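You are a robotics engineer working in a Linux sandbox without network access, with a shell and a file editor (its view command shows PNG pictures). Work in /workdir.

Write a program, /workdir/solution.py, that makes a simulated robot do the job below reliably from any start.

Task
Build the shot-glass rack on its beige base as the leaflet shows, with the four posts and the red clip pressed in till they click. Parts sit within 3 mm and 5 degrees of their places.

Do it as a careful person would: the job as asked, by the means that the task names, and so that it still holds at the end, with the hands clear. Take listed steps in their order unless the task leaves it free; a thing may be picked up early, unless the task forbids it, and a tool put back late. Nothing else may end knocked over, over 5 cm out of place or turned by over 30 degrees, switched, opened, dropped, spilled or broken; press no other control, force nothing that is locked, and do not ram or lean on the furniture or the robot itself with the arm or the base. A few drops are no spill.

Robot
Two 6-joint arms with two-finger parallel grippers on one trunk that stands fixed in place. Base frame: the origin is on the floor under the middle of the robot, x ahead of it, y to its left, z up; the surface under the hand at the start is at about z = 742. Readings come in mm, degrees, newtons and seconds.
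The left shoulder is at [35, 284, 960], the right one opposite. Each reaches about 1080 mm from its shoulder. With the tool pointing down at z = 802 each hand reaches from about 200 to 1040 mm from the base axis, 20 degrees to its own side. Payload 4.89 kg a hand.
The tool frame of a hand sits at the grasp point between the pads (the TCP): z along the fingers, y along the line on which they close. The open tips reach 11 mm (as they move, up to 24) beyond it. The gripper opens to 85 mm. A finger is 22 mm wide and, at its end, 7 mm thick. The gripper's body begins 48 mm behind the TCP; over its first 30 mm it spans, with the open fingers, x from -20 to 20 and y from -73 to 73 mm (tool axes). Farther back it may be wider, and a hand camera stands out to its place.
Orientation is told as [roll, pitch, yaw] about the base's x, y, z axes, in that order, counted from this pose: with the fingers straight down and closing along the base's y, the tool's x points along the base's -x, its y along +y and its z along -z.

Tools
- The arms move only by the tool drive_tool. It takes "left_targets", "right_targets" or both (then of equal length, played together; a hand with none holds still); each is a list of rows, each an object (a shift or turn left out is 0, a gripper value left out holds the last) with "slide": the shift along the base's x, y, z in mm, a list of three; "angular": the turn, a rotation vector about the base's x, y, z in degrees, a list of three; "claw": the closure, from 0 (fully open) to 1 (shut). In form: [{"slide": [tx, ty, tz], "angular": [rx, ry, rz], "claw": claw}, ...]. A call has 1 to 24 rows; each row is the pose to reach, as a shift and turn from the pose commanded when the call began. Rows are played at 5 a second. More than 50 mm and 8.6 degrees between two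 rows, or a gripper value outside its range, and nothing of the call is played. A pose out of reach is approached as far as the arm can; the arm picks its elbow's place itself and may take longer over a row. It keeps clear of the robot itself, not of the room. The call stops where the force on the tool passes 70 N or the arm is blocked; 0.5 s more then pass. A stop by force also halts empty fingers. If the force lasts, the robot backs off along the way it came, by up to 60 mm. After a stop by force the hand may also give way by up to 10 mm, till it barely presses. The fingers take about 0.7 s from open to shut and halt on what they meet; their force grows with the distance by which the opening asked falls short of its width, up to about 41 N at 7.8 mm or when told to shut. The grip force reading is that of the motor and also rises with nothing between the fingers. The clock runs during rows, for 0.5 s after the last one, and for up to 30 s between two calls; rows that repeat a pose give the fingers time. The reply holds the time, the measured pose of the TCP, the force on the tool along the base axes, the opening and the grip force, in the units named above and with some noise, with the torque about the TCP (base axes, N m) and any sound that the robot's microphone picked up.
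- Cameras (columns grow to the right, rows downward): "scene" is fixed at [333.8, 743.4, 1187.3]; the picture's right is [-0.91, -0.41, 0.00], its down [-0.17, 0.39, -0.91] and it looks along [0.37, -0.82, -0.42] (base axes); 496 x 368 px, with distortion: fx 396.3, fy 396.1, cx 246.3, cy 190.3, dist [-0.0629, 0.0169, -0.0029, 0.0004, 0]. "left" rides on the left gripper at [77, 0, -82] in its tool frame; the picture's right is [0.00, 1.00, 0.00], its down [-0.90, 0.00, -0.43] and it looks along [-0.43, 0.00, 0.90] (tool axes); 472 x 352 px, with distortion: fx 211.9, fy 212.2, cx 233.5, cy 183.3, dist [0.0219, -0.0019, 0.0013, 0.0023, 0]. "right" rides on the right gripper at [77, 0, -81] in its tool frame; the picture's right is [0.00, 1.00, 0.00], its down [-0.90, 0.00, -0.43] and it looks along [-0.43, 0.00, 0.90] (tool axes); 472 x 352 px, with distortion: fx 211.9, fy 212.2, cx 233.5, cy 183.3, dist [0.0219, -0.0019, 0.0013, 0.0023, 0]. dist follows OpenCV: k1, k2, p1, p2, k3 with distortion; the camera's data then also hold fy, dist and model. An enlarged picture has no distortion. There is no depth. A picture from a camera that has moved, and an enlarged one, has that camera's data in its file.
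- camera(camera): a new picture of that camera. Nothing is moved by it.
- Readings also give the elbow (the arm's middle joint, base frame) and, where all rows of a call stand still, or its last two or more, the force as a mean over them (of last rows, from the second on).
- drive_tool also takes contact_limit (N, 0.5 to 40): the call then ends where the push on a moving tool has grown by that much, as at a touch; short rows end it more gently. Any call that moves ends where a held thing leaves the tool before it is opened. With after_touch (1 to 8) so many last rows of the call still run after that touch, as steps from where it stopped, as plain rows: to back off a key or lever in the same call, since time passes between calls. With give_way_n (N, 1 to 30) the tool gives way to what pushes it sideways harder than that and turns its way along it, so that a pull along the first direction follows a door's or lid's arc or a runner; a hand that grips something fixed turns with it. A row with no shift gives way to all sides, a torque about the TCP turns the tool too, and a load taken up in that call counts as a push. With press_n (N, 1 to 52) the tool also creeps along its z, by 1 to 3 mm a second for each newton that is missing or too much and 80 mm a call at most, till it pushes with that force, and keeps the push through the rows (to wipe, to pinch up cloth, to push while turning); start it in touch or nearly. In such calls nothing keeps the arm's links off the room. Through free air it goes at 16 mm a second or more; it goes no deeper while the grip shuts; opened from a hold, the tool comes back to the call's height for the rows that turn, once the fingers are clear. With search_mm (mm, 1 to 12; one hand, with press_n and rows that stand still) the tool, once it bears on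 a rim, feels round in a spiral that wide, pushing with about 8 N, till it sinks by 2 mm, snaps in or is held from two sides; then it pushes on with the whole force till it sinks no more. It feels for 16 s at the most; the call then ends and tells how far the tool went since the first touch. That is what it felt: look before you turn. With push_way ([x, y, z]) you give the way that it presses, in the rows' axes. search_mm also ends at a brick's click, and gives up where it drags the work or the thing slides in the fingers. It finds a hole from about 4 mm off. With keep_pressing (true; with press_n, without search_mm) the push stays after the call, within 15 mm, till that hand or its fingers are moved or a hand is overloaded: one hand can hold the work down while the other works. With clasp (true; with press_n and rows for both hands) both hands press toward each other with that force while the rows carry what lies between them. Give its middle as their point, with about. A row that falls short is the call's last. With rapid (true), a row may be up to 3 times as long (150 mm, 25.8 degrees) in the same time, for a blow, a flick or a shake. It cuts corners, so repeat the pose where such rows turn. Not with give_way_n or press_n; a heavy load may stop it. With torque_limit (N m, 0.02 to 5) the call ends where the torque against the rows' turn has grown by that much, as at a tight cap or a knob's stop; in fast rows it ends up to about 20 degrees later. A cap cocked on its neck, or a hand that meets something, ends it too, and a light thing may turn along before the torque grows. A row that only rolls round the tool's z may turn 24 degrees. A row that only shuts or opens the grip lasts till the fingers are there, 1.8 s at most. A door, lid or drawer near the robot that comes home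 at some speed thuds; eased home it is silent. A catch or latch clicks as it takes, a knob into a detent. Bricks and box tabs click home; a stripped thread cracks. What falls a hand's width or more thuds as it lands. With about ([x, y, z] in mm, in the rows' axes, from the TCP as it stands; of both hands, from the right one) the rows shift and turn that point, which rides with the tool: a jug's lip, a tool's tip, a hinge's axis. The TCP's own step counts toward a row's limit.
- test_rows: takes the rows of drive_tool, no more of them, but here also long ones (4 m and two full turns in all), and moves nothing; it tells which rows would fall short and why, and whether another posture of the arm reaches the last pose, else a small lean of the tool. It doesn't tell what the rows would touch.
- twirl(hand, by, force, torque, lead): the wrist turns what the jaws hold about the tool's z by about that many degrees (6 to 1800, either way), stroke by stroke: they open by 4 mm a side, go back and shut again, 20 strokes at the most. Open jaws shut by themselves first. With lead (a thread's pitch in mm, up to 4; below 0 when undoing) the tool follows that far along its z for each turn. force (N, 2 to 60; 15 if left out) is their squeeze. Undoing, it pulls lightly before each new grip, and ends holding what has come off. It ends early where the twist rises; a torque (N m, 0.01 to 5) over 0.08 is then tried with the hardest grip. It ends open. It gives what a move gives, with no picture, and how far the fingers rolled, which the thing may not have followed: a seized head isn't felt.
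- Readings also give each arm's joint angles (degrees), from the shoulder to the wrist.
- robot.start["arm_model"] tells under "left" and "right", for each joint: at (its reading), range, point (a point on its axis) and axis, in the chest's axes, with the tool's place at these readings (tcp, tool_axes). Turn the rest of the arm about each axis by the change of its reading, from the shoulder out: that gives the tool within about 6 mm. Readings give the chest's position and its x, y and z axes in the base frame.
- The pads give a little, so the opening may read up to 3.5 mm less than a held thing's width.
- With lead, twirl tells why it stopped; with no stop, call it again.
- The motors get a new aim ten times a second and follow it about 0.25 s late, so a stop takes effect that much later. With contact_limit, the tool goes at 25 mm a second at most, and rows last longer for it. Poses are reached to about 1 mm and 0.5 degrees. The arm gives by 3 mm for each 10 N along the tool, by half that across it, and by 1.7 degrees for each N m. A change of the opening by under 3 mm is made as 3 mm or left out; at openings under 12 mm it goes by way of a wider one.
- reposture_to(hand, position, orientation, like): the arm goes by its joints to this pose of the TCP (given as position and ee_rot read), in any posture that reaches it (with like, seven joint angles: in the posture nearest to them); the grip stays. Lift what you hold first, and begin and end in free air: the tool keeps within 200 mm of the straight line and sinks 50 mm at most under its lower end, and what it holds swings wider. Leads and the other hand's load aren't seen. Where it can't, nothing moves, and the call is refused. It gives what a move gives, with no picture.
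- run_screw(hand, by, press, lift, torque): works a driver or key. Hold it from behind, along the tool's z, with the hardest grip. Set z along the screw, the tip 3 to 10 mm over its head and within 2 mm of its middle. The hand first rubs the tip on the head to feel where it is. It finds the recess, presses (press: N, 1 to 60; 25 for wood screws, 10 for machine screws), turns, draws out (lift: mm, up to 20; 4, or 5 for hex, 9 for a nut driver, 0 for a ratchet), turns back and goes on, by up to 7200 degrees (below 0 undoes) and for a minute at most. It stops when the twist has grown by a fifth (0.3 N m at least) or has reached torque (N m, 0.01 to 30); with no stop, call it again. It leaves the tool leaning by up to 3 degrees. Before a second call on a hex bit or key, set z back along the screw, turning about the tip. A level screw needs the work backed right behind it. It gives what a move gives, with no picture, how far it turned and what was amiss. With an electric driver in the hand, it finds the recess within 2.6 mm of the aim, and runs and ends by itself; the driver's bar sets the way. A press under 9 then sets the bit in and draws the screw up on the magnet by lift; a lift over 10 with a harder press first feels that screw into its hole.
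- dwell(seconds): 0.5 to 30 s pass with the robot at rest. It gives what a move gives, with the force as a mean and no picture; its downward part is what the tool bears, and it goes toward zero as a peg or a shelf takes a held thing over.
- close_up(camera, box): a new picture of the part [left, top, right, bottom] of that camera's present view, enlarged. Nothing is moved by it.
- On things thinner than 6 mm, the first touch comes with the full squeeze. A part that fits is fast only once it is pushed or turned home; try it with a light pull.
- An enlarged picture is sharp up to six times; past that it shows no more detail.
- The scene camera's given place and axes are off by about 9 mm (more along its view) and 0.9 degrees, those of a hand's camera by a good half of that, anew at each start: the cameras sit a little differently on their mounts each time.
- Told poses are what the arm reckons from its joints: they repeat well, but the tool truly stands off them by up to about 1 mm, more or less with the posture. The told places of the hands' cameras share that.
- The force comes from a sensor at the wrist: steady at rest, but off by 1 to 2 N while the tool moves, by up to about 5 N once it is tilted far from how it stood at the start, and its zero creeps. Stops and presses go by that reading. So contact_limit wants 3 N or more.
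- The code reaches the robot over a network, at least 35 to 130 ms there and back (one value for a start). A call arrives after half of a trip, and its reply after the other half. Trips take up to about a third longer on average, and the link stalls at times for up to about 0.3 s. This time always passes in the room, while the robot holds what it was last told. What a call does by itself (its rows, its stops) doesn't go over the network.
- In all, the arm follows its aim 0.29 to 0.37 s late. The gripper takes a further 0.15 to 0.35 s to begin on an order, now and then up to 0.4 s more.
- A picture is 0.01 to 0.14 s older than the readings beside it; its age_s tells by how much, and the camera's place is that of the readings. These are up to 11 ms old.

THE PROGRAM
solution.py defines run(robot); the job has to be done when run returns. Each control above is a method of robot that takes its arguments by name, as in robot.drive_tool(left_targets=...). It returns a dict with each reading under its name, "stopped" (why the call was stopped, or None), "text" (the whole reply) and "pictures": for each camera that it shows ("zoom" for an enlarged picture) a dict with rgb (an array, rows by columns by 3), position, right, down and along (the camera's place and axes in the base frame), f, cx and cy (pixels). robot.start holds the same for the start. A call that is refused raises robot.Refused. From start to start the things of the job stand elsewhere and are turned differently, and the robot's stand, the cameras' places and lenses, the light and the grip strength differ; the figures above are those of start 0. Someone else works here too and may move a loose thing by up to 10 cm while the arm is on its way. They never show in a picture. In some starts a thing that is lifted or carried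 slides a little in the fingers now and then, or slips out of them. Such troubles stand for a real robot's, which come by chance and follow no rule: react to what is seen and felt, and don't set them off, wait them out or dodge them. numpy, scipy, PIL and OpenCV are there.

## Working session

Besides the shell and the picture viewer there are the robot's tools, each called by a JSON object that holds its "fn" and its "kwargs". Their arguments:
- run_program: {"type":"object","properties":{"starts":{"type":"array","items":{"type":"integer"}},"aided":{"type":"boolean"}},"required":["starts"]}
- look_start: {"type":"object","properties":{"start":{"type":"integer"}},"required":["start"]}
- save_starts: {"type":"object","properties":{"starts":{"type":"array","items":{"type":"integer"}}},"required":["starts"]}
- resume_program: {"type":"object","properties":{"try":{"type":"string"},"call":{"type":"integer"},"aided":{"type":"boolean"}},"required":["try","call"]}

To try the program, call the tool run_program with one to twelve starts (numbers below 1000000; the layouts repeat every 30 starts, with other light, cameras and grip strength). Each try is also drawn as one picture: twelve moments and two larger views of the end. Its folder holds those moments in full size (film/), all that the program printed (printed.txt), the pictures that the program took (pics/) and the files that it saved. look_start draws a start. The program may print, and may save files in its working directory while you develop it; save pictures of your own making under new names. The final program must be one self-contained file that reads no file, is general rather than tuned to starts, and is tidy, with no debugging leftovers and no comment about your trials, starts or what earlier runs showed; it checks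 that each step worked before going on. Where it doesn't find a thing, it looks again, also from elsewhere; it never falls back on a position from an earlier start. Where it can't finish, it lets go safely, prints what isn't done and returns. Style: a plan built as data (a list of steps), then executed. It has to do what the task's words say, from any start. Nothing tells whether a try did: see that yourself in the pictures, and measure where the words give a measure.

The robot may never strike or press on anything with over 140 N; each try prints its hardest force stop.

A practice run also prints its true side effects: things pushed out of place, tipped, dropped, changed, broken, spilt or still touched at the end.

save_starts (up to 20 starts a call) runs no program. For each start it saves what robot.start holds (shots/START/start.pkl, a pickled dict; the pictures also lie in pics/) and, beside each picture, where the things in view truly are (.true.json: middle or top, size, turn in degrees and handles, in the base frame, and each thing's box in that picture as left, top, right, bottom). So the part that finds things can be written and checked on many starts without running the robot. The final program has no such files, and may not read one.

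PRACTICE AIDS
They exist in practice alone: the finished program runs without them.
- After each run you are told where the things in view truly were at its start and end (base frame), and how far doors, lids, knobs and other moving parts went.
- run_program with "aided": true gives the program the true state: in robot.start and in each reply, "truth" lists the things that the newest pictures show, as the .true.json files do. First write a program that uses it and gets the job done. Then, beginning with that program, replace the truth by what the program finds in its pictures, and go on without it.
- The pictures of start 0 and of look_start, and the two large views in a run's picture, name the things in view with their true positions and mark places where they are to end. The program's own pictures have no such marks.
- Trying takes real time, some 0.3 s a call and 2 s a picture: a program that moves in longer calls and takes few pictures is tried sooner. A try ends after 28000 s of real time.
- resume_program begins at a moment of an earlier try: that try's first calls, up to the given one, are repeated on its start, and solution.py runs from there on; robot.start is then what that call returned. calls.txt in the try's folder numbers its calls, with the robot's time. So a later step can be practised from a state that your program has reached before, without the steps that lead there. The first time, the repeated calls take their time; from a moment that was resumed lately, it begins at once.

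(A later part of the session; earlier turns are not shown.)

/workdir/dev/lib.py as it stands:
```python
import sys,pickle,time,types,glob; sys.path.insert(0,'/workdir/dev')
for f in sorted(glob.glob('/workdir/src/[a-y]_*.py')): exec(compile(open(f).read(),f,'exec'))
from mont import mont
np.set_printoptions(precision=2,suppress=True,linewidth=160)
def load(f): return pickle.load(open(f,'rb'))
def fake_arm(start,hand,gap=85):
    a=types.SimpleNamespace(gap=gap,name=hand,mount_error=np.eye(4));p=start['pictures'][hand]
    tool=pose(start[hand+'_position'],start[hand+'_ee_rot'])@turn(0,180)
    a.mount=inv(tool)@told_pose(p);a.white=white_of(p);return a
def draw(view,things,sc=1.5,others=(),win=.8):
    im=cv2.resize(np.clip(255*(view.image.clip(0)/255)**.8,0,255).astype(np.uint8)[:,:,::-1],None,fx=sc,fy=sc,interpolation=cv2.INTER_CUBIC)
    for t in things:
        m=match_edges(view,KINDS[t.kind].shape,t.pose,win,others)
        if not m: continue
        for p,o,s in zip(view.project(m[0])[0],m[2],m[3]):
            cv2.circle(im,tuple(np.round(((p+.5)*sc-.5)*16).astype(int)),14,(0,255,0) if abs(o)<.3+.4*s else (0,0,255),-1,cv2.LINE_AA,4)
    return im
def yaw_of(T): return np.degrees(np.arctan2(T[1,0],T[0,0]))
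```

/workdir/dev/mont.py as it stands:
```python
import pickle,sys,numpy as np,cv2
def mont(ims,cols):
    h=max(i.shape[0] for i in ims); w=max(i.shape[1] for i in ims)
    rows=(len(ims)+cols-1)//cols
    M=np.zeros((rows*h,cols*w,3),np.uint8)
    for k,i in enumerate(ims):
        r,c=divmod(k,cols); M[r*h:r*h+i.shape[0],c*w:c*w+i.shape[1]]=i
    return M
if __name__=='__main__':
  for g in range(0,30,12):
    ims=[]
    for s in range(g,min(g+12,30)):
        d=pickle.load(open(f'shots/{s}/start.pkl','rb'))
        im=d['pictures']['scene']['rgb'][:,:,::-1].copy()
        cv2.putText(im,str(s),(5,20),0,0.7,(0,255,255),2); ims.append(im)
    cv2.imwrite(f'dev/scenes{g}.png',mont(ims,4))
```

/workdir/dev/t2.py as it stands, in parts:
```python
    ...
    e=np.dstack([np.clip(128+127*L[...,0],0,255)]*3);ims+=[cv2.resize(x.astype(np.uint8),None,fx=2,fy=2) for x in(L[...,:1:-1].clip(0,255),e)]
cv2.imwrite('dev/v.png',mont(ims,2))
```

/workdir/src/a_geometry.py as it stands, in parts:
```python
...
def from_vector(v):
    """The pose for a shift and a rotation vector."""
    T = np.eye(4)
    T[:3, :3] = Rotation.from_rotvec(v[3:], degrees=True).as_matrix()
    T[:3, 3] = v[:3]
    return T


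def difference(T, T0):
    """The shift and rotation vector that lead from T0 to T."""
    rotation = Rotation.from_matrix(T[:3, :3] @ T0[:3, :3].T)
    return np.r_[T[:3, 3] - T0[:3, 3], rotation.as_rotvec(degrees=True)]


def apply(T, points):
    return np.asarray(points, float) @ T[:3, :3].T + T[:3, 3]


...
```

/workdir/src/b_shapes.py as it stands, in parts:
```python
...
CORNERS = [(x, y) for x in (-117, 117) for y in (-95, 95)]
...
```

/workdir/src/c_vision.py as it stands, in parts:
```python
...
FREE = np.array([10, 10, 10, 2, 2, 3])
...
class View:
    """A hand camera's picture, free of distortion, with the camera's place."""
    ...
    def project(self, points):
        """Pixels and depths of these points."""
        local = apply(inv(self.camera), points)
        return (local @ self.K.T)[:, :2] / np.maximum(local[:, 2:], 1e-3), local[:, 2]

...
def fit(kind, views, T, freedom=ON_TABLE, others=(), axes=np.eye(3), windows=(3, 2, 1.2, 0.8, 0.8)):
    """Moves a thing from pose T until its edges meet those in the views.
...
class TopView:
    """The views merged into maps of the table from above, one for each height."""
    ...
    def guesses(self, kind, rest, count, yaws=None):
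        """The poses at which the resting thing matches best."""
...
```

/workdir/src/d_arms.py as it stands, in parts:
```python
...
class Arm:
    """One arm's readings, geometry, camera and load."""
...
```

{"fn": "run_program", "kwargs": {"starts": [0,1,2,3,4,5,6,7,8,9], "aided": true}}

```text
start 0: the program ran to its end; ended at 32 s after 32 calls; force stops 0; side effects: none; picture: runs/008_start0/film.png
truly, at the start (base frame, mm): glass rack base middle [663.0, -22.0, 762.0], turned -83.0 degrees; long divider middle [627.0, -228.0, 771.0], turned 21.0 degrees; long divider middle [651.0, -291.0, 771.0], turned 21.0 degrees; long divider middle [687.0, -386.0, 771.0], turned 21.0 degrees; short divider middle [639.0, -259.0, 771.0], turned 21.0 degrees; short divider middle [663.0, -323.0, 771.0], turned 21.0 degrees; short divider middle [675.0, -355.0, 771.0], turned 21.0 degrees; short divider middle [699.0, -418.0, 771.0], turned 21.0 degrees; long rail middle [684.0, 162.0, 749.0], turned -6.0 degrees; short rail middle [630.0, 237.0, 749.0], turned -3.0 degrees; long rail middle [716.0, 283.0, 749.0], turned 0.0 degrees; short rail middle [639.0, 341.0, 749.0], turned 1.0 degrees; corner post middle [848.0, 84.0, 783.0], turned -91.0 degrees; corner post middle [847.0, 34.0, 783.0], turned -91.0 degrees; corner post middle [855.0, 216.0, 751.0], turned 62.0 degrees; corner post middle [846.0, -66.0, 783.0], turned -91.0 degrees
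truly, at the end (base frame, mm): glass rack base middle [663.0, -22.0, 762.0], turned -83.0 degrees; long divider middle [627.0, -228.0, 771.0], turned 21.0 degrees; long divider middle [651.0, -291.0, 771.0], turned 21.0 degrees; long divider middle [687.0, -386.0, 771.0], turned 21.0 degrees; short divider middle [639.0, -259.0, 771.0], turned 21.0 degrees; short divider middle [663.0, -323.0, 771.0], turned 21.0 degrees; short divider middle [675.0, -355.0, 771.0], turned 21.0 degrees; short divider middle [699.0, -418.0, 771.0], turned 21.0 degrees; long rail middle [684.0, 162.0, 749.0], turned -6.0 degrees; short rail middle [630.0, 237.0, 749.0], turned -3.0 degrees; long rail middle [716.0, 283.0, 749.0], turned 0.0 degrees; short rail middle [639.0, 341.0, 749.0], turned 1.0 degrees; corner post middle [848.0, 84.0, 783.0], turned -91.0 degrees; corner post middle [847.0, 34.0, 783.0], turned -91.0 degrees; corner post middle [855.0, 216.0, 751.0], turned 62.0 degrees; corner post middle [846.0, -66.0, 783.0], turned -91.0 degrees
(np.float64(483.9242097402532), np.float64(12.547663630313462)) (np.float64(549.0906593388216), np.float64(17.513614840738178)) [ 0.1 -0.5 -0.1  0.2 -0.1 -0.1]
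(np.float64(699.1111220020489), np.float64(8.22313058800922)) (np.float64(747.6448067939685), np.float64(11.557783549396177)) [ 0.5  0.  -0.4 -0.1  0.4  0. ]
(np.float64(746.0400147631848), np.float64(-11.867949882364766)) (np.float64(696.0603991320552), np.float64(-8.005168180676453)) [-0.7 -0.1  0.3  0.  -0.1  0. ]
(np.float64(548.129087687014), np.float64(-17.501249589449433)) (np.float64(482.95238746458784), np.float64(-13.00443931235503)) [ 0.   0.4  0.4  0.  -0.2  0.2]
left (np.float64(690.815135341446), np.float64(62.92673536734897)) True
[ 0.1  -0.09 -0.56  0.1   0.3  -0.3 ]
left (np.float64(851.1332776321661), np.float64(-18.594711658383552)) False
[-20.97  -2.6    4.99  -6.53  -5.22 -16.53]
left (np.float64(679.7832999926366), np.float64(-84.61823612076026)) True
[ 0.75 -0.07 -0.16 -0.32 -0.16  0.3 ]
right (np.float64(666.364237847319), np.float64(-66.03263084276591)) True
[ 0.4   0.69 -0.46  0.2  -0.1   0.2 ]
right (np.float64(831.7875311315314), np.float64(16.144919969067722)) False
[-8.57  0.3   2.19  2.97 -2.01  6.24]
right (np.float64(656.7835062964566), np.float64(81.40175613388085)) True
[-0.65 -0.53 -0.56 -0.05  0.09  0.1 ]

start 1: the program ran to its end; ended at 31 s after 32 calls; force stops 0; side effects: none; picture: runs/008_start1/film.png
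truly, at the start (base frame, mm): glass rack base middle [548.0, -14.0, 762.0], turned -90.0 degrees; long divider middle [616.0, -225.0, 771.0], turned -14.0 degrees; long divider middle [600.0, -291.0, 771.0], turned -14.0 degrees; long divider middle [576.0, -390.0, 771.0], turned -14.0 degrees; short divider middle [608.0, -258.0, 771.0], turned -14.0 degrees; short divider middle [592.0, -324.0, 771.0], turned -14.0 degrees; short divider middle [584.0, -357.0, 771.0], turned -14.0 degrees; short divider middle [568.0, -423.0, 771.0], turned -14.0 degrees; long rail middle [626.0, 176.0, 749.0], turned 0.0 degrees; short rail middle [597.0, 225.0, 749.0], turned 3.0 degrees; long rail middle [613.0, 271.0, 749.0], turned -1.0 degrees; short rail middle [510.0, 324.0, 749.0], turned -5.0 degrees; corner post middle [750.0, -149.0, 751.0], turned 44.0 degrees; corner post middle [761.0, -99.0, 751.0], turned -176.0 degrees; corner post middle [765.0, 231.0, 751.0], turned 95.0 degrees; corner post middle [723.0, -43.0, 783.0], turned -81.0 degrees
truly, at the end (base frame, mm): glass rack base middle [548.0, -14.0, 762.0], turned -90.0 degrees; long divider middle [616.0, -225.0, 771.0], turned -14.0 degrees; long divider middle [600.0, -291.0, 771.0], turned -14.0 degrees; long divider middle [576.0, -390.0, 771.0], turned -14.0 degrees; short divider middle [608.0, -258.0, 771.0], turned -14.0 degrees; short divider middle [592.0, -324.0, 771.0], turned -14.0 degrees; short divider middle [584.0, -357.0, 771.0], turned -14.0 degrees; short divider middle [568.0, -423.0, 771.0], turned -14.0 degrees; long rail middle [626.0, 176.0, 749.0], turned 0.0 degrees; short rail middle [597.0, 225.0, 749.0], turned 3.0 degrees; long rail middle [613.0, 271.0, 749.0],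 turned -1.0 degrees; short rail middle [510.0, 324.0, 749.0], turned -5.0 degrees; corner post middle [750.0, -149.0, 751.0], turned 44.0 degrees; corner post middle [761.0, -99.0, 751.0], turned -176.0 degrees; corner post middle [765.0, 231.0, 751.0], turned 95.0 degrees; corner post middle [723.0, -43.0, 783.0], turned -81.0 degrees
(np.float64(484.0080812074789), np.float64(12.978174421864988)) (np.float64(549.08219565813), np.float64(17.56184119967696)) [-0.4  0.5  0.  -0.2  0.  -0.2]
(np.float64(696.9424027864749), np.float64(7.773270889287695)) (np.float64(747.9839740940331), np.float64(11.8673501513136)) [ 0.7 -0.5 -0.5  0.3 -0.1  0.3]
(np.float64(747.6886626786237), np.float64(-11.633993159681527)) (np.float64(696.3925229317421), np.float64(-8.78896380328078)) [-0.1  0.   0.1  0.   0.2 -0.2]
(np.float64(548.3806710947246), np.float64(-17.560111639447562)) (np.float64(484.32430407040243), np.float64(-12.2760406655323)) [-0.9  0.3  0.2 -0.1  0.1  0.3]
left (np.float64(602.8801972712693), np.float64(58.90812297892508)) True
[ 0.7  -0.49  0.14 -0.4   0.1  -0.1 ]
left (np.float64(750.8904871251146), np.float64(-20.75578140676743)) True
[ 0.03  0.1  -0.31  0.09  0.4  -0.04]
left (np.float64(589.4883576725138), np.float64(-88.31092821914751)) True
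[ 0.05  0.53  0.04  0.02 -0.36 -0.1 ]
right (np.float64(585.5118351977266), np.float64(-61.07547472904075)) True
[-0.5  -0.11  0.14 -0.3  -0.    0.1 ]
right (np.float64(737.2222648550407), np.float64(19.019017941149134)) True
[ 0.43 -0.2  -0.11 -0.27  0.1  -0.17]
right (np.float64(573.0705234785937), np.float64(86.03378026118015)) True
[ 0.15  0.07  0.34 -0.14  0.04  0.4 ]

start 2: the program ran to its end; ended at 30 s after 32 calls; force stops 0; side effects: none; picture: runs/008_start2/film.png
truly, at the start (base frame, mm): glass rack base middle [554.0, 102.0, 762.0], turned -8.0 degrees; long divider middle [581.0, -59.0, 771.0], turned 2.0 degrees; long divider middle [582.0, -127.0, 771.0], turned 2.0 degrees; long divider middle [585.0, -229.0, 771.0], turned 2.0 degrees; short divider middle [582.0, -93.0, 771.0], turned 2.0 degrees; short divider middle [583.0, -161.0, 771.0], turned 2.0 degrees; short divider middle [584.0, -195.0, 771.0], turned 2.0 degrees; short divider middle [586.0, -263.0, 771.0], turned 2.0 degrees; long rail middle [543.0, 319.0, 749.0], turned -2.0 degrees; short rail middle [605.0, 373.0, 749.0], turned 0.0 degrees; long rail middle [586.0, 420.0, 749.0], turned 2.0 degrees; short rail middle [682.0, 469.0, 749.0], turned 0.0 degrees; corner post middle [788.0, 291.0, 751.0], turned 25.0 degrees; corner post middle [638.0, 257.0, 751.0], turned -1.0 degrees; corner post middle [758.0, -65.0, 751.0], turned 126.0 degrees; corner post middle [813.0, 402.0, 750.0], turned -10.0 degrees
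truly, at the end (base frame, mm): glass rack base middle [554.0, 102.0, 762.0], turned -8.0 degrees; long divider middle [581.0, -59.0, 771.0], turned 2.0 degrees; long divider middle [582.0, -127.0, 771.0], turned 2.0 degrees; long divider middle [585.0, -229.0, 771.0], turned 2.0 degrees; short divider middle [582.0, -93.0, 771.0], turned 2.0 degrees; short divider middle [583.0, -161.0, 771.0], turned 2.0 degrees; short divider middle [584.0, -195.0, 771.0], turned 2.0 degrees; short divider middle [586.0, -263.0, 771.0], turned 2.0 degrees; long rail middle [543.0, 319.0, 749.0], turned -2.0 degrees; short rail middle [605.0, 373.0, 749.0], turned 0.0 degrees; long rail middle [586.0, 420.0, 749.0], turned 2.0 degrees; short rail middle [682.0, 469.0, 749.0], turned 0.0 degrees; corner post middle [788.0, 291.0, 751.0], turned 25.0 degrees; corner post middle [638.0, 257.0, 751.0], turned -1.0 degrees; corner post middle [758.0, -65.0, 751.0], turned 126.0 degrees; corner post middle [813.0, 402.0, 750.0], turned -10.0 degrees
(np.float64(483.47428462690266), np.float64(12.652195308072606)) (np.float64(549.2260685613188), np.float64(17.318583722235164)) [-0.1  0.2 -0.7  0.  -0.1  0. ]
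(np.float64(699.4636656200906), np.float64(8.202760548043202)) (np.float64(746.4767852767892), np.float64(11.946676010592418)) [ 0.6  0.5  0.   0.1  0.4 -0. ]
(np.float64(745.4985527091031), np.float64(-12.031673922862444)) (np.float64(696.9289532454039), np.float64(-8.138257865967727)) [-0.7 -0.9  0.3  0.  -0.3  0.1]
(np.float64(547.209438169234), np.float64(-17.374891833980325)) (np.float64(484.42965377983194), np.float64(-12.97573319802665)) [-0.1  0.3 -0.2 -0.1 -0.3  0.1]
left (np.float64(540.5161402866163), np.float64(68.86717587109838)) True
[0.5  0.01 0.14 0.4  0.1  0.  ]
left (np.float64(704.3261102976845), np.float64(-13.14594988599023)) True
[-0.57 -0.2   0.19 -0.18  0.   -0.32]
left (np.float64(531.5987647545984), np.float64(-77.93441995326906)) True
[ 0.55  0.43 -0.16  0.2   0.35  0.2 ]
right (np.float64(665.6350892824576), np.float64(-53.078711702066606)) True
[ 0.2  -0.21  0.04 -0.3  -0.4   0.  ]
right (np.float64(802.9514987983487), np.float64(25.7249205025946)) True
[-0.07 -0.1   0.19  0.09 -0.   -0.14]
right (np.float64(649.7643971923377), np.float64(94.48509354399405)) True
[-0.25  0.37 -0.16 -0.17 -0.1   0.1 ]

start 3: the program ran to its end; ended at 31 s after 32 calls; force stops 0; side effects: none; picture: runs/008_start3/film.png
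truly, at the start (base frame, mm): glass rack base middle [565.0, 3.0, 762.0], turned -85.0 degrees; long divider middle [502.0, -236.0, 771.0], turned 35.0 degrees; long divider middle [540.0, -292.0, 771.0], turned 35.0 degrees; long divider middle [598.0, -376.0, 771.0], turned 35.0 degrees; short divider middle [521.0, -264.0, 771.0], turned 35.0 degrees; short divider middle [560.0, -320.0, 771.0], turned 35.0 degrees; short divider middle [579.0, -348.0, 771.0], turned 35.0 degrees; short divider middle [618.0, -404.0, 771.0], turned 35.0 degrees; long rail middle [565.0, 173.0, 749.0], turned 179.0 degrees; short rail middle [605.0, 223.0, 749.0], turned 0.0 degrees; long rail middle [579.0, 267.0, 749.0], turned 2.0 degrees; short rail middle [576.0, 328.0, 749.0], turned -6.0 degrees; corner post middle [733.0, 214.0, 751.0], turned -100.0 degrees; corner post middle [749.0, 54.0, 783.0], turned -94.0 degrees; corner post middle [745.0, 4.0, 783.0], turned -94.0 degrees; corner post middle [744.0, -86.0, 751.0], turned 170.0 degrees
truly, at the end (base frame, mm): glass rack base middle [565.0, 3.0, 762.0], turned -85.0 degrees; long divider middle [502.0, -236.0, 771.0], turned 35.0 degrees; long divider middle [540.0, -292.0, 771.0], turned 35.0 degrees; long divider middle [598.0, -376.0, 771.0], turned 35.0 degrees; short divider middle [521.0, -264.0, 771.0], turned 35.0 degrees; short divider middle [560.0, -320.0, 771.0], turned 35.0 degrees; short divider middle [579.0, -348.0, 771.0], turned 35.0 degrees; short divider middle [618.0, -404.0, 771.0], turned 35.0 degrees; long rail middle [565.0, 173.0, 749.0], turned 179.0 degrees; short rail middle [605.0, 223.0, 749.0], turned 0.0 degrees; long rail middle [579.0, 267.0, 749.0], turned 2.0 degrees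; short rail middle [576.0, 328.0, 749.0], turned -6.0 degrees; corner post middle [733.0, 214.0, 751.0], turned -100.0 degrees; corner post middle [749.0, 54.0, 783.0], turned -94.0 degrees; corner post middle [745.0, 4.0, 783.0], turned -94.0 degrees; corner post middle [744.0, -86.0, 751.0], turned 170.0 degrees
(np.float64(482.96726165333814), np.float64(12.885592673144187)) (np.float64(549.390851175148), np.float64(17.423843170148917)) [-0.7  0.1  0.3 -0.2 -0.2 -0.1]
(np.float64(698.1168513867518), np.float64(8.085510427832192)) (np.float64(746.3286870599077), np.float64(11.820308501256564)) [ 0.9 -0.4 -0.1  0.3  0.1 -0. ]
(np.float64(746.9288042088455), np.float64(-11.848542992961105)) (np.float64(695.7313179419345), np.float64(-8.5997984083928)) [-0.7 -0.7 -0.3 -0.1  0.2  0. ]
(np.float64(547.3166455915543), np.float64(-17.16591685173435)) (np.float64(484.44763711577434), np.float64(-12.243089426063134)) [-0.1  1.2  0.5 -0.3 -0.1  0.1]
left (np.float64(603.9694959629054), np.float64(60.96728468623287)) True
[ 0.4  -0.19 -0.56 -0.1  -0.1   0.1 ]
left (np.float64(756.4673913139188), np.float64(-19.284866964291954)) True
[ 0.13  0.   -0.01  0.36  0.   -0.07]
left (np.float64(591.5647788880535), np.float64(-86.23520210465934)) True
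[ 0.05 -0.07  0.44 -0.05 -0.09 -0.1 ]
right (np.float64(607.8768288161739), np.float64(-60.4781940599802)) True
[-0.3  -0.01  0.14 -0.1   0.4   0.4 ]
right (np.float64(759.5432536929585), np.float64(19.675441437733593)) True
[ 0.03 -0.6   0.09 -0.27 -0.2   0.03]
right (np.float64(595.2553825676478), np.float64(86.74779167230838)) True
[ 1.15 -0.03  0.14  0.22  0.01 -0.2 ]

start 4: the program ran to its end; ended at 30 s after 32 calls; force stops 0; side effects: none; picture: runs/008_start4/film.png
truly, at the start (base frame, mm): glass rack base middle [593.0, 102.0, 762.0], turned 17.0 degrees; long divider middle [692.0, -136.0, 771.0], turned 21.0 degrees; long divider middle [716.0, -200.0, 771.0], turned 21.0 degrees; long divider middle [752.0, -295.0, 771.0], turned 21.0 degrees; short divider middle [704.0, -168.0, 771.0], turned 21.0 degrees; short divider middle [728.0, -232.0, 771.0], turned 21.0 degrees; short divider middle [740.0, -264.0, 771.0], turned 21.0 degrees; short divider middle [764.0, -327.0, 771.0], turned 21.0 degrees; long rail middle [715.0, 271.0, 749.0], turned 0.0 degrees; short rail middle [653.0, 318.0, 749.0], turned 3.0 degrees; long rail middle [682.0, 382.0, 749.0], turned 0.0 degrees; short rail middle [705.0, 435.0, 749.0], turned 179.0 degrees; corner post middle [792.0, 208.0, 751.0], turned 85.0 degrees; corner post middle [854.0, 165.0, 783.0], turned -89.0 degrees; corner post middle [855.0, 115.0, 783.0], turned -89.0 degrees; corner post middle [788.0, 100.0, 751.0], turned 73.0 degrees
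truly, at the end (base frame, mm): glass rack base middle [593.0, 102.0, 762.0], turned 17.0 degrees; long divider middle [692.0, -136.0, 771.0], turned 21.0 degrees; long divider middle [716.0, -200.0, 771.0], turned 21.0 degrees; long divider middle [752.0, -295.0, 771.0], turned 21.0 degrees; short divider middle [704.0, -168.0, 771.0], turned 21.0 degrees; short divider middle [728.0, -232.0, 771.0], turned 21.0 degrees; short divider middle [740.0, -264.0, 771.0], turned 21.0 degrees; short divider middle [764.0, -327.0, 771.0], turned 21.0 degrees; long rail middle [715.0, 271.0, 749.0], turned 0.0 degrees; short rail middle [653.0, 318.0, 749.0], turned 3.0 degrees; long rail middle [682.0, 382.0, 749.0], turned 0.0 degrees; short rail middle [705.0, 435.0, 749.0], turned 179.0 degrees; corner post middle [792.0, 208.0, 751.0], turned 85.0 degrees; corner post middle [854.0, 165.0, 783.0], turned -89.0 degrees; corner post middle [855.0, 115.0, 783.0], turned -89.0 degrees; corner post middle [788.0, 100.0, 751.0], turned 73.0 degrees
(np.float64(484.3842446140122), np.float64(12.607119578746525)) (np.float64(549.2409709037615), np.float64(17.341795421440978)) [-0.3  0.   0.2  0.   0.   0. ]
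(np.float64(698.3105017012842), np.float64(8.211359387607667)) (np.float64(747.5798681751905), np.float64(11.774753779843785)) [ 0.6  0.6 -0.6  0.1  0.2 -0. ]
(np.float64(745.8381334495176), np.float64(-11.955358058279943)) (np.float64(695.9835750288639), np.float64(-8.313870907266823)) [-0.5  0.1  0.3  0.  -0.2  0.1]
(np.float64(549.6534655546263), np.float64(-17.45157298221657)) (np.float64(485.0166223642756), np.float64(-12.333552633783041)) [ 0.4 -0.1  0.2  0.1  0.   0.1]
left (np.float64(570.6231378347944), np.float64(70.16861427339047)) True
[-0.2  -0.39 -0.36  0.1   0.4  -0.1 ]
left (np.float64(738.644071700845), np.float64(-12.505003050697786)) True
[ 0.03  0.    0.89  0.09 -0.2  -0.14]
left (np.float64(562.5646680598542), np.float64(-76.80761193709124)) True
[-0.35  0.73 -0.66 -0.12  0.19 -0.  ]
right (np.float64(691.088487098288), np.float64(-54.88413528402461)) True
[ 0.1   0.29  0.24  0.3  -0.1  -0.1 ]
right (np.float64(833.715608986036), np.float64(24.610872231380572)) False
[-9.77  0.2   1.49  3.57 -2.35  6.91]
right (np.float64(676.1417800156322), np.float64(92.74548682569905)) True
[ 0.05 -0.23  0.04  0.26  0.15 -0.3 ]

start 5: the program ran to its end; ended at 30 s after 32 calls; force stops 0; side effects: none; picture: runs/008_start5/film.png
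truly, at the start (base frame, mm): glass rack base middle [619.0, -98.0, 762.0], turned 91.0 degrees; long divider middle [661.0, -276.0, 771.0], turned 10.0 degrees; long divider middle [673.0, -343.0, 771.0], turned 10.0 degrees; long divider middle [691.0, -443.0, 771.0], turned 10.0 degrees; short divider middle [667.0, -310.0, 771.0], turned 10.0 degrees; short divider middle [679.0, -376.0, 771.0], turned 10.0 degrees; short divider middle [685.0, -410.0, 771.0], turned 10.0 degrees; short divider middle [697.0, -477.0, 771.0], turned 10.0 degrees; long rail middle [678.0, 105.0, 749.0], turned 1.0 degrees; short rail middle [685.0, 181.0, 749.0], turned -1.0 degrees; long rail middle [709.0, 231.0, 749.0], turned 0.0 degrees; short rail middle [747.0, 287.0, 749.0], turned -2.0 degrees; corner post middle [893.0, 186.0, 751.0], turned -126.0 degrees; corner post middle [774.0, 2.0, 783.0], turned -88.0 degrees; corner post middle [776.0, -48.0, 783.0], turned -88.0 degrees; corner post middle [841.0, -161.0, 751.0], turned 112.0 degrees
truly, at the end (base frame, mm): glass rack base middle [619.0, -98.0, 762.0], turned 91.0 degrees; long divider middle [661.0, -276.0, 771.0], turned 10.0 degrees; long divider middle [673.0, -343.0, 771.0], turned 10.0 degrees; long divider middle [691.0, -443.0, 771.0], turned 10.0 degrees; short divider middle [667.0, -310.0, 771.0], turned 10.0 degrees; short divider middle [679.0, -376.0, 771.0], turned 10.0 degrees; short divider middle [685.0, -410.0, 771.0], turned 10.0 degrees; short divider middle [697.0, -477.0, 771.0], turned 10.0 degrees; long rail middle [678.0, 105.0, 749.0], turned 1.0 degrees; short rail middle [685.0, 181.0, 749.0], turned -1.0 degrees; long rail middle [709.0, 231.0, 749.0], turned 0.0 degrees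; short rail middle [747.0, 287.0, 749.0], turned -2.0 degrees; corner post middle [893.0, 186.0, 751.0], turned -126.0 degrees; corner post middle [774.0, 2.0, 783.0], turned -88.0 degrees; corner post middle [776.0, -48.0, 783.0], turned -88.0 degrees; corner post middle [841.0, -161.0, 751.0], turned 112.0 degrees
(np.float64(485.5214306336476), np.float64(12.633805229193099)) (np.float64(549.2162573359395), np.float64(17.257888540279108)) [ 0.1  0.1  0.  -0.1  0.2  0. ]
(np.float64(696.5110557591661), np.float64(8.122986856220262)) (np.float64(747.0420825062316), np.float64(12.259718736075687)) [ 0.5 -0.4  0.4  0.2 -0.3  0. ]
(np.float64(746.0593935551871), np.float64(-11.845508970850405)) (np.float64(697.6728728243324), np.float64(-8.449862302510132)) [-0.8  0.1 -0.8  0.   0.   0. ]
(np.float64(548.3814457646953), np.float64(-17.315723226201484)) (np.float64(482.2504259178135), np.float64(-12.928464884575252)) [-0.2 -0.3 -0.1 -0.1 -0.1 -0. ]
left (np.float64(706.1211011226034), np.float64(56.25627144276876)) True
[ 0.3   0.51 -0.06  0.2  -0.   -0.2 ]
left (np.float64(852.4954714948519), np.float64(-23.70598990996953)) False
[-22.67  -3.     6.09  -7.61  -5.62 -18.52]
left (np.float64(691.8786549561788), np.float64(-91.4069130396044)) True
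[-0.35  0.33  0.64  0.05  0.09  0.2 ]
right (np.float64(593.1615607777989), np.float64(-70.62414752230902)) True
[-0.4   0.29  0.04  0.1  -0.1   0.3 ]
right (np.float64(763.2467236809083), np.float64(12.356031895608524)) True
[ 0.03 -0.9   0.49 -0.09 -0.3  -0.26]
right (np.float64(585.487393320021), np.float64(76.47047081102437)) True
[ 0.25  0.67 -0.06  0.    0.    0.1 ]

start 6: the program ran to its end; ended at 30 s after 32 calls; force stops 0; side effects: none; picture: runs/008_start6/film.png
truly, at the start (base frame, mm): glass rack base middle [580.0, 4.0, 762.0], turned -94.0 degrees; long divider middle [526.0, -186.0, 771.0], turned -1.0 degrees; long divider middle [524.0, -254.0, 771.0], turned -1.0 degrees; long divider middle [522.0, -356.0, 771.0], turned -1.0 degrees; short divider middle [525.0, -220.0, 771.0], turned -1.0 degrees; short divider middle [523.0, -288.0, 771.0], turned -1.0 degrees; short divider middle [523.0, -322.0, 771.0], turned -1.0 degrees; short divider middle [521.0, -390.0, 771.0], turned -1.0 degrees; long rail middle [615.0, 171.0, 749.0], turned 0.0 degrees; short rail middle [621.0, 223.0, 749.0], turned 1.0 degrees; long rail middle [705.0, 266.0, 749.0], turned -2.0 degrees; short rail middle [675.0, 356.0, 749.0], turned 8.0 degrees; corner post middle [741.0, 139.0, 751.0], turned -13.0 degrees; corner post middle [743.0, 50.0, 783.0], turned -90.0 degrees; corner post middle [745.0, -305.0, 751.0], turned 62.0 degrees; corner post middle [743.0, -50.0, 783.0], turned -90.0 degrees
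truly, at the end (base frame, mm): glass rack base middle [580.0, 4.0, 762.0], turned -94.0 degrees; long divider middle [526.0, -186.0, 771.0], turned -1.0 degrees; long divider middle [524.0, -254.0, 771.0], turned -1.0 degrees; long divider middle [522.0, -356.0, 771.0], turned -1.0 degrees; short divider middle [525.0, -220.0, 771.0], turned -1.0 degrees; short divider middle [523.0, -288.0, 771.0], turned -1.0 degrees; short divider middle [523.0, -322.0, 771.0], turned -1.0 degrees; short divider middle [521.0, -390.0, 771.0], turned -1.0 degrees; long rail middle [615.0, 171.0, 749.0], turned 0.0 degrees; short rail middle [621.0, 223.0, 749.0], turned 1.0 degrees; long rail middle [705.0, 266.0, 749.0], turned -2.0 degrees; short rail middle [675.0, 356.0, 749.0], turned 8.0 degrees; corner post middle [741.0, 139.0, 751.0], turned -13.0 degrees; corner post middle [743.0, 50.0, 783.0], turned -90.0 degrees; corner post middle [745.0, -305.0, 751.0], turned 62.0 degrees; corner post middle [743.0, -50.0, 783.0], turned -90.0 degrees
(np.float64(483.0597415164395), np.float64(12.578220444387235)) (np.float64(548.718417978055), np.float64(17.287065496671755)) [-0.7  0.5 -0.4  0.2 -0.1  0. ]
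(np.float64(698.580595280951), np.float64(8.329995724016904)) (np.float64(747.3198216371834), np.float64(11.789473983490472)) [ 0.8 -0.8  0.8 -0.3  0.1 -0.1]
(np.float64(746.6224854996306), np.float64(-11.809667966888007)) (np.float64(695.7876348881609), np.float64(-8.146526972285503)) [-0.2  0.1 -0.9 -0.1  0.1  0. ]
(np.float64(547.3327189531946), np.float64(-17.408699072508657)) (np.float64(484.39033801751236), np.float64(-12.734272704161219)) [-0.2  0.6  0.   0.2 -0.4  0. ]
left (np.float64(614.3584240064879), np.float64(61.65250474980009)) True
[ 0.1  -0.29 -0.06  0.6   0.    0.1 ]
left (np.float64(768.796924106583), np.float64(-18.891836829122475)) True
[-0.17  0.7   0.89  0.18 -0.3   0.12]
left (np.float64(602.3362977297492), np.float64(-85.59220363006837)) True
[ 0.15 -0.17 -0.26 -0.26  0.15 -0.3 ]
right (np.float64(619.0521099500166), np.float64(-61.06332378773143)) True
[ 0.1   0.49 -0.16  0.1   0.2  -0.3 ]
right (np.float64(772.493655715531), np.float64(19.36105851419043)) True
[-0.37 -0.3  -0.11 -0.27 -0.3  -0.07]
right (np.float64(606.7665710846045), np.float64(86.20839056952015)) True
[ 0.05 -0.23  0.34 -0.04 -0.14  0.2 ]

start 7: the program ran to its end; ended at 31 s after 32 calls; force stops 0; side effects: none; picture: runs/008_start7/film.png
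truly, at the start (base frame, mm): glass rack base middle [574.0, 13.0, 762.0], turned -90.0 degrees; long divider middle [544.0, -185.0, 771.0], turned 10.0 degrees; long divider middle [556.0, -252.0, 771.0], turned 10.0 degrees; long divider middle [574.0, -353.0, 771.0], turned 10.0 degrees; short divider middle [550.0, -219.0, 771.0], turned 10.0 degrees; short divider middle [562.0, -286.0, 771.0], turned 10.0 degrees; short divider middle [568.0, -319.0, 771.0], turned 10.0 degrees; short divider middle [580.0, -386.0, 771.0], turned 10.0 degrees; long rail middle [615.0, 171.0, 749.0], turned 0.0 degrees; short rail middle [580.0, 231.0, 749.0], turned 3.0 degrees; long rail middle [615.0, 275.0, 749.0], turned 0.0 degrees; short rail middle [503.0, 331.0, 749.0], turned 178.0 degrees; corner post middle [830.0, 260.0, 750.0], turned 23.0 degrees; corner post middle [750.0, -116.0, 751.0], turned -69.0 degrees; corner post middle [747.0, 7.0, 783.0], turned -82.0 degrees; corner post middle [741.0, -349.0, 751.0], turned 3.0 degrees
truly, at the end (base frame, mm): glass rack base middle [574.0, 13.0, 762.0], turned -90.0 degrees; long divider middle [544.0, -185.0, 771.0], turned 10.0 degrees; long divider middle [556.0, -252.0, 771.0], turned 10.0 degrees; long divider middle [574.0, -353.0, 771.0], turned 10.0 degrees; short divider middle [550.0, -219.0, 771.0], turned 10.0 degrees; short divider middle [562.0, -286.0, 771.0], turned 10.0 degrees; short divider middle [568.0, -319.0, 771.0], turned 10.0 degrees; short divider middle [580.0, -386.0, 771.0], turned 10.0 degrees; long rail middle [615.0, 171.0, 749.0], turned 0.0 degrees; short rail middle [580.0, 231.0, 749.0], turned 3.0 degrees; long rail middle [615.0, 275.0, 749.0], turned 0.0 degrees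; short rail middle [503.0, 331.0, 749.0], turned 178.0 degrees; corner post middle [830.0, 260.0, 750.0], turned 23.0 degrees; corner post middle [750.0, -116.0, 751.0], turned -69.0 degrees; corner post middle [747.0, 7.0, 783.0], turned -82.0 degrees; corner post middle [741.0, -349.0, 751.0], turned 3.0 degrees
(np.float64(483.4656491488024), np.float64(12.868462050163597)) (np.float64(549.4604973143552), np.float64(17.35398872767633)) [-0.6  0.  -0.1 -0.3 -0.1 -0.1]
(np.float64(698.1747529429825), np.float64(8.061858174507952)) (np.float64(746.6165728597153), np.float64(11.800155833471694)) [ 0.7 -0.4 -0.1  0.3  0.1 -0. ]
(np.float64(746.2556855154228), np.float64(-11.83848847275556)) (np.float64(697.1385868893418), np.float64(-8.189761763731642)) [-0.4 -0.1  0.3 -0.1 -0.1 -0. ]
(np.float64(548.8790895971013), np.float64(-17.247368649691428)) (np.float64(483.82646869135573), np.float64(-12.863474233552665)) [ 0.1  1.  -0.6  0.1  0.1 -0. ]
left (np.float64(604.7518432107254), np.float64(62.10157018094938)) True
[ 0.3  -0.49  0.44  0.1  -0.2  -0.  ]
left (np.float64(759.6293706867631), np.float64(-18.47856629383033)) True
[-0.47 -0.3   0.29 -0.09 -0.    0.24]
left (np.float64(592.9004086894344), np.float64(-85.09387143992326)) True
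[ 0.15  1.13  0.34  0.04 -0.14  0.1 ]
right (np.float64(620.3632883883479), np.float64(-60.14370738743734)) True
[-0.6   0.99  0.24  0.2  -0.1  -0.  ]
right (np.float64(771.9226798937306), np.float64(20.039304156350077)) True
[ 0.13 -0.9  -0.21  0.18  0.1   0.12]
right (np.float64(607.6395343371852), np.float64(87.14309860765324)) True
[ 0.25  0.67  0.34 -0.04 -0.14 -0.3 ]

start 8: the program ran to its end; ended at 29 s after 32 calls; force stops 0; side effects: none; picture: runs/008_start8/film.png
truly, at the start (base frame, mm): glass rack base middle [573.0, 78.0, 762.0], turned -87.0 degrees; long divider middle [519.0, -109.0, 771.0], turned 4.0 degrees; long divider middle [523.0, -176.0, 771.0], turned 4.0 degrees; long divider middle [529.0, -278.0, 771.0], turned 4.0 degrees; short divider middle [521.0, -143.0, 771.0], turned 4.0 degrees; short divider middle [525.0, -210.0, 771.0], turned 4.0 degrees; short divider middle [527.0, -244.0, 771.0], turned 4.0 degrees; short divider middle [532.0, -312.0, 771.0], turned 4.0 degrees; long rail middle [562.0, 249.0, 749.0], turned 1.0 degrees; short rail middle [592.0, 313.0, 749.0], turned 2.0 degrees; long rail middle [673.0, 365.0, 749.0], turned -1.0 degrees; short rail middle [761.0, 457.0, 749.0], turned 175.0 degrees; corner post middle [743.0, 200.0, 783.0], turned -90.0 degrees; corner post middle [743.0, 150.0, 783.0], turned -90.0 degrees; corner post middle [735.0, -78.0, 751.0], turned 116.0 degrees; corner post middle [753.0, 253.0, 751.0], turned -14.0 degrees
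truly, at the end (base frame, mm): glass rack base middle [573.0, 78.0, 762.0], turned -87.0 degrees; long divider middle [519.0, -109.0, 771.0], turned 4.0 degrees; long divider middle [523.0, -176.0, 771.0], turned 4.0 degrees; long divider middle [529.0, -278.0, 771.0], turned 4.0 degrees; short divider middle [521.0, -143.0, 771.0], turned 4.0 degrees; short divider middle [525.0, -210.0, 771.0], turned 4.0 degrees; short divider middle [527.0, -244.0, 771.0], turned 4.0 degrees; short divider middle [532.0, -312.0, 771.0], turned 4.0 degrees; long rail middle [562.0, 249.0, 749.0], turned 1.0 degrees; short rail middle [592.0, 313.0, 749.0], turned 2.0 degrees; long rail middle [673.0, 365.0, 749.0], turned -1.0 degrees; short rail middle [761.0, 457.0, 749.0], turned 175.0 degrees; corner post middle [743.0, 200.0, 783.0], turned -90.0 degrees; corner post middle [743.0, 150.0, 783.0], turned -90.0 degrees; corner post middle [735.0, -78.0, 751.0], turned 116.0 degrees; corner post middle [753.0, 253.0, 751.0], turned -14.0 degrees
(np.float64(484.3287823533434), np.float64(12.546706228937243)) (np.float64(548.8786520286645), np.float64(17.37128736236954)) [ 0.3 -0.3  0.1 -0.1 -0.1  0.1]
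(np.float64(697.2533426232326), np.float64(8.20445091847076)) (np.float64(748.3206952654923), np.float64(11.856322378269889)) [-1.1  0.1 -0.4  0.1  0.3 -0. ]
(np.float64(747.2785638568562), np.float64(-11.961294404142642)) (np.float64(696.367643851426), np.float64(-8.293467241323079)) [ 0.9 -0.1 -0.3  0.1 -0.1  0.1]
(np.float64(547.5868041256845), np.float64(-17.379628374134402)) (np.float64(484.35658549972914), np.float64(-12.602838376995189)) [-0.5  0.6  0.2  0.  -0.2  0.1]
left (np.float64(567.3037502945585), np.float64(67.41209416913293)) True
[ 0.6  -0.49  0.34  0.2   0.1  -0.2 ]
left (np.float64(730.2743260372469), np.float64(-14.387973360854177)) True
[-0.47  0.3  -0.11 -0.18  0.   -0.12]
left (np.float64(557.8480953471404), np.float64(-79.55336288376239)) True
[-0.25 -0.07  0.64  0.15  0.26  0.2 ]
right (np.float64(661.6833052512376), np.float64(-55.513038994998105)) True
[-0.9   0.09  0.44  0.2   0.    0.1 ]
right (np.float64(804.6602125738218), np.float64(23.853820013232102)) True
[ 0.43 -0.1  -0.21  0.09 -0.1  -0.24]
right (np.float64(646.92857183849), np.float64(92.00053636384128)) True
[-0.25 -0.43  0.34  0.31  0.06  0.3 ]

start 9: the program ran to its end; ended at 31 s after 32 calls; force stops 0; side effects: none; picture: runs/008_start9/film.png
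truly, at the start (base frame, mm): glass rack base middle [556.0, -10.0, 762.0], turned -96.0 degrees; long divider middle [502.0, -207.0, 771.0], turned 10.0 degrees; long divider middle [513.0, -274.0, 771.0], turned 10.0 degrees; long divider middle [530.0, -374.0, 771.0], turned 10.0 degrees; short divider middle [508.0, -240.0, 771.0], turned 10.0 degrees; short divider middle [519.0, -307.0, 771.0], turned 10.0 degrees; short divider middle [525.0, -341.0, 771.0], turned 10.0 degrees; short divider middle [536.0, -408.0, 771.0], turned 10.0 degrees; long rail middle [575.0, 172.0, 749.0], turned -5.0 degrees; short rail middle [600.0, 227.0, 749.0], turned 0.0 degrees; long rail middle [749.0, 267.0, 749.0], turned 1.0 degrees; short rail middle [675.0, 336.0, 749.0], turned -2.0 degrees; corner post middle [751.0, 185.0, 751.0], turned -172.0 degrees; corner post middle [680.0, -199.0, 751.0], turned -131.0 degrees; corner post middle [674.0, -300.0, 751.0], turned 115.0 degrees; corner post middle [743.0, -50.0, 783.0], turned -90.0 degrees
truly, at the end (base frame, mm): glass rack base middle [556.0, -10.0, 762.0], turned -96.0 degrees; long divider middle [502.0, -207.0, 771.0], turned 10.0 degrees; long divider middle [513.0, -274.0, 771.0], turned 10.0 degrees; long divider middle [530.0, -374.0, 771.0], turned 10.0 degrees; short divider middle [508.0, -240.0, 771.0], turned 10.0 degrees; short divider middle [519.0, -307.0, 771.0], turned 10.0 degrees; short divider middle [525.0, -341.0, 771.0], turned 10.0 degrees; short divider middle [536.0, -408.0, 771.0], turned 10.0 degrees; long rail middle [575.0, 172.0, 749.0], turned -5.0 degrees; short rail middle [600.0, 227.0, 749.0], turned 0.0 degrees; long rail middle [749.0, 267.0, 749.0], turned 1.0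 degrees; short rail middle [675.0, 336.0, 749.0], turned -2.0 degrees; corner post middle [751.0, 185.0, 751.0], turned -172.0 degrees; corner post middle [680.0, -199.0, 751.0], turned -131.0 degrees; corner post middle [674.0, -300.0, 751.0], turned 115.0 degrees; corner post middle [743.0, -50.0, 783.0], turned -90.0 degrees
(np.float64(483.97670054576656), np.float64(12.723679851457316)) (np.float64(548.5290269273329), np.float64(17.34970796128177)) [-0.8  0.1 -0.6 -0.2  0.1  0. ]
(np.float64(697.4646713711257), np.float64(8.136133632273076)) (np.float64(746.5323634988523), np.float64(11.835968596015595)) [ 0.7 -0.1  0.2  0.2 -0.1  0. ]
(np.float64(747.1820767717862), np.float64(-11.93877921087725)) (np.float64(698.4440006593907), np.float64(-8.204058632765152)) [ 0.  -0.4  0.2  0.2 -0.1  0. ]
(np.float64(549.9004038724258), np.float64(-17.136738429567103)) (np.float64(483.9035562431228), np.float64(-12.842953281710837)) [ 0.2  0.   0.2 -0.1  0.2 -0.1]
left (np.float64(606.0578623583888), np.float64(59.57841712543825)) True
[-0.7   0.31 -0.36 -0.1  -0.2   0.3 ]
left (np.float64(755.674527682068), np.float64(-20.304639438183834)) True
[ 0.73  0.4   0.39 -0.64 -0.1  -0.2 ]
left (np.float64(592.9994036590493), np.float64(-87.64796187077076)) True
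[-0.25  0.13  0.34  0.05  0.09  0.4 ]
right (np.float64(593.7480680072148), np.float64(-61.117064431318106)) True
[-1.1   0.09 -0.16 -0.6  -0.2  -0.2 ]
right (np.float64(745.9855757042997), np.float64(19.073796235204178)) True
[ 0.33  0.1   0.29  0.   -0.4   0.  ]
right (np.float64(581.367785371462), np.float64(86.03333731085313)) True
[ 0.15 -0.33 -0.06  0.1  -0.17  0.1 ]
```

```bash
cd /workdir
cat > dev/sv.py <<'E'
from lib import *
def calibrate(views,B,table,verbose=False):
    seen=[]
    for v in views:
        c=B[:2,3];top=TopView([v],table,c-24,c+24);y=yaw_of(B)
        g=top.guesses('base',0,1,[y+k for k in(-3,-1.5,0,1.5,3)])
        t=fit('base',[v],g[0],FREE,windows=(4,3,2,1.5,1,.8,.8))
        if verbose: print('   q',round(t.quality,2),difference(t.pose,B))
        seen.append(inv(v.camera)@t.pose)
    pts=np.array([(x,y,42) for x,y in CORNERS])
    def res(x):
        Bw=from_vector(np.r_[x[6:9],0,0,x[9]])
        return np.r_[np.concatenate([(apply(v.told@from_vector(x[:6])@S,pts)-apply(Bw,pts)).ravel() for v,S in zip(views,seen)])/.5,x[:3]/6,x[3:6]/.6]
    r=least_squares(res,np.r_[np.zeros(6),B[:3,3],yaw_of(B)])
    if verbose: print('  cal',r.x,'rms',np.std(r.fun)*.5)
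    views[0].arm.mount_error=from_vector(r.x[:6]);return from_vector(np.r_[r.x[6:9],0,0,r.x[9]])
def survey(s,verbose=False):
    d=load(sorted(glob.glob(f'runs/*_start{s}/survey.pkl'))[-1]);arms={h:Arm(h,d['start']) for h in('left','right')}
    V=[(tag,h,View(p,arms[h])) for tag,h,p,_ in d['out']];sv=[v for t,h,v in V if t=='survey'];zv=[v for t,h,v in V if t=='zoom']
    top=TopView(sv,741,(400,-250),(850,300));g=top.guesses('base',0,2)
    for h in arms: B=calibrate([v for t,hh,v in V if t=='cal' and hh==h],g[0],741,verbose)
    return d,sv,zv,B
def show(v,sc=1): return draw(v,[],sc)
E
cat > dev/t3.py <<'E'
from sv import *
ims=[]
for s in range(10):
    d,sv,zv,B=survey(s,True)
    for t in d['truth']:
        if 'post' in t['name']:
            c=np.array(t['centre'])
            v=min(zv,key=lambda v:norm(v.project(c[None])[0][0]-np.array(v.size)/2))
            p=v.project(c[None])[0][0]
            im=cv2.getRectSubPix(show(v),(100,100),tuple(p))
            im=cv2.resize(im,None,fx=1.7,fy=1.7,interpolation=cv2.INTER_CUBIC);cv2.putText(im,str(s),(3,14),0,.5,(0,255,255));ims.append(im)
    print(zv[0].f,zv[0].size)
cv2.imwrite('dev/v.png',mont(ims,8))
E
python3 dev/t3.py | grep -v '  q 0.9' | cut -c1-150
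```

```text
  cal [  0.8    4.11   5.91   0.28   0.38  -0.14 667.07 -21.62 740.75 -83.61] rms 0.22945842301374259
  cal [ -2.71   2.2   -2.    -0.43  -0.43   0.02 665.89 -20.67 741.46 -83.43] rms 0.1981148832658351
444.8 (472, 351)
  cal [ -1.44   4.3   -1.83   0.03   0.44   0.44 550.9  -14.97 742.13 -90.46] rms 0.24250582149615138
  cal [  3.72   4.97   1.02   0.15   0.21   0.24 551.97 -13.62 741.7  -90.3 ] rms 0.17227015514451888
444.4 (472, 351)
  cal [ -3.21   3.11   2.79   0.19  -0.37  -0.18 553.47 105.94 740.86  -8.51] rms 0.13730275880314988
   q 1.0 [ 5.15 -4.53  2.48  0.25 -0.59 -0.18]
  cal [  0.74  -1.51   3.04   0.52  -0.2    0.04 552.85 105.04 740.85  -8.23] rms 0.14836079386575005
444.8 (472, 351)
  cal [  0.5    1.83  -2.43  -0.52   0.06   0.23 568.37   2.66 740.97 -85.26] rms 0.18511400330480166
  cal [  1.88   1.15  -4.36   0.26   0.11   0.16 568.86   2.16 741.08 -85.14] rms 0.10608785673780044
444.8 (472, 351)
   q 0.88 [ 7.19 -2.72 -1.88 -0.5   0.06 -1.09]
  cal [  3.18   2.15   0.17  -0.5    0.12   0.25 591.91 105.4  740.56  16.73] rms 0.12369192615701247
  cal [  8.18   2.1   -9.11  -0.22   0.17   0.18 592.1  104.47 741.09  16.76] rms 0.24216345034662393
447.0 (472, 351)
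  cal [ -4.1    3.46  -0.23   0.38   0.09  -0.   616.91 -97.81 740.55  90.88] rms 0.20478470283322442
  cal [ -3.24  -2.15  -0.88   0.47   0.29   0.1  615.68 -97.1  740.68  90.62] rms 0.10565045974697158
446.6 (472, 351)
  cal [  4.1   -2.19  -4.65   0.13  -0.27   0.17 583.02   4.14 741.03 -93.79] rms 0.15560795347408055
  cal [ -3.75   1.34   3.18  -0.11   0.7    0.54 582.53   3.92 741.17 -93.6 ] rms 0.17125441211551723
445.7 (472, 351)
  cal [ -2.84   3.38  -2.31   0.17  -0.31  -0.19 577.25  13.27 741.36 -89.9 ] rms 0.1452214835728198
   q 0.24 [ 0.42 -9.73  4.34 -1.4  -0.95  0.32]
   q 0.28 [1.18 2.96 0.23 1.53 1.24 0.37]
   q 0.31 [ 6.21 -1.3   1.25  0.5   0.91  0.47]
  cal [ -3.86  -4.32   1.95  -1.14  -1.04   3.21 577.94  14.47 740.22 -92.91] rms 1.6002283730053566
444.7 (472, 351)
  cal [  0.61  -0.78   1.34   0.12  -0.01   0.11 575.73  78.87 741.24 -86.7 ] rms 0.11951370937394853
  cal [  4.15   3.52   5.05   0.25   0.54  -0.17 575.27  78.28 740.87 -86.14] rms 0.20044694770539023
446.2 (472, 351)
  cal [ -1.68   1.01  -7.24  -0.24   0.64   0.09 559.97  -9.88 740.91 -95.9 ] rms 0.13712281201835164
  cal [  0.91   2.98  -0.69   0.18   0.61  -0.03 559.2   -9.91 742.69 -96.  ] rms 0.15996891696821156
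446.2 (472, 351)
```

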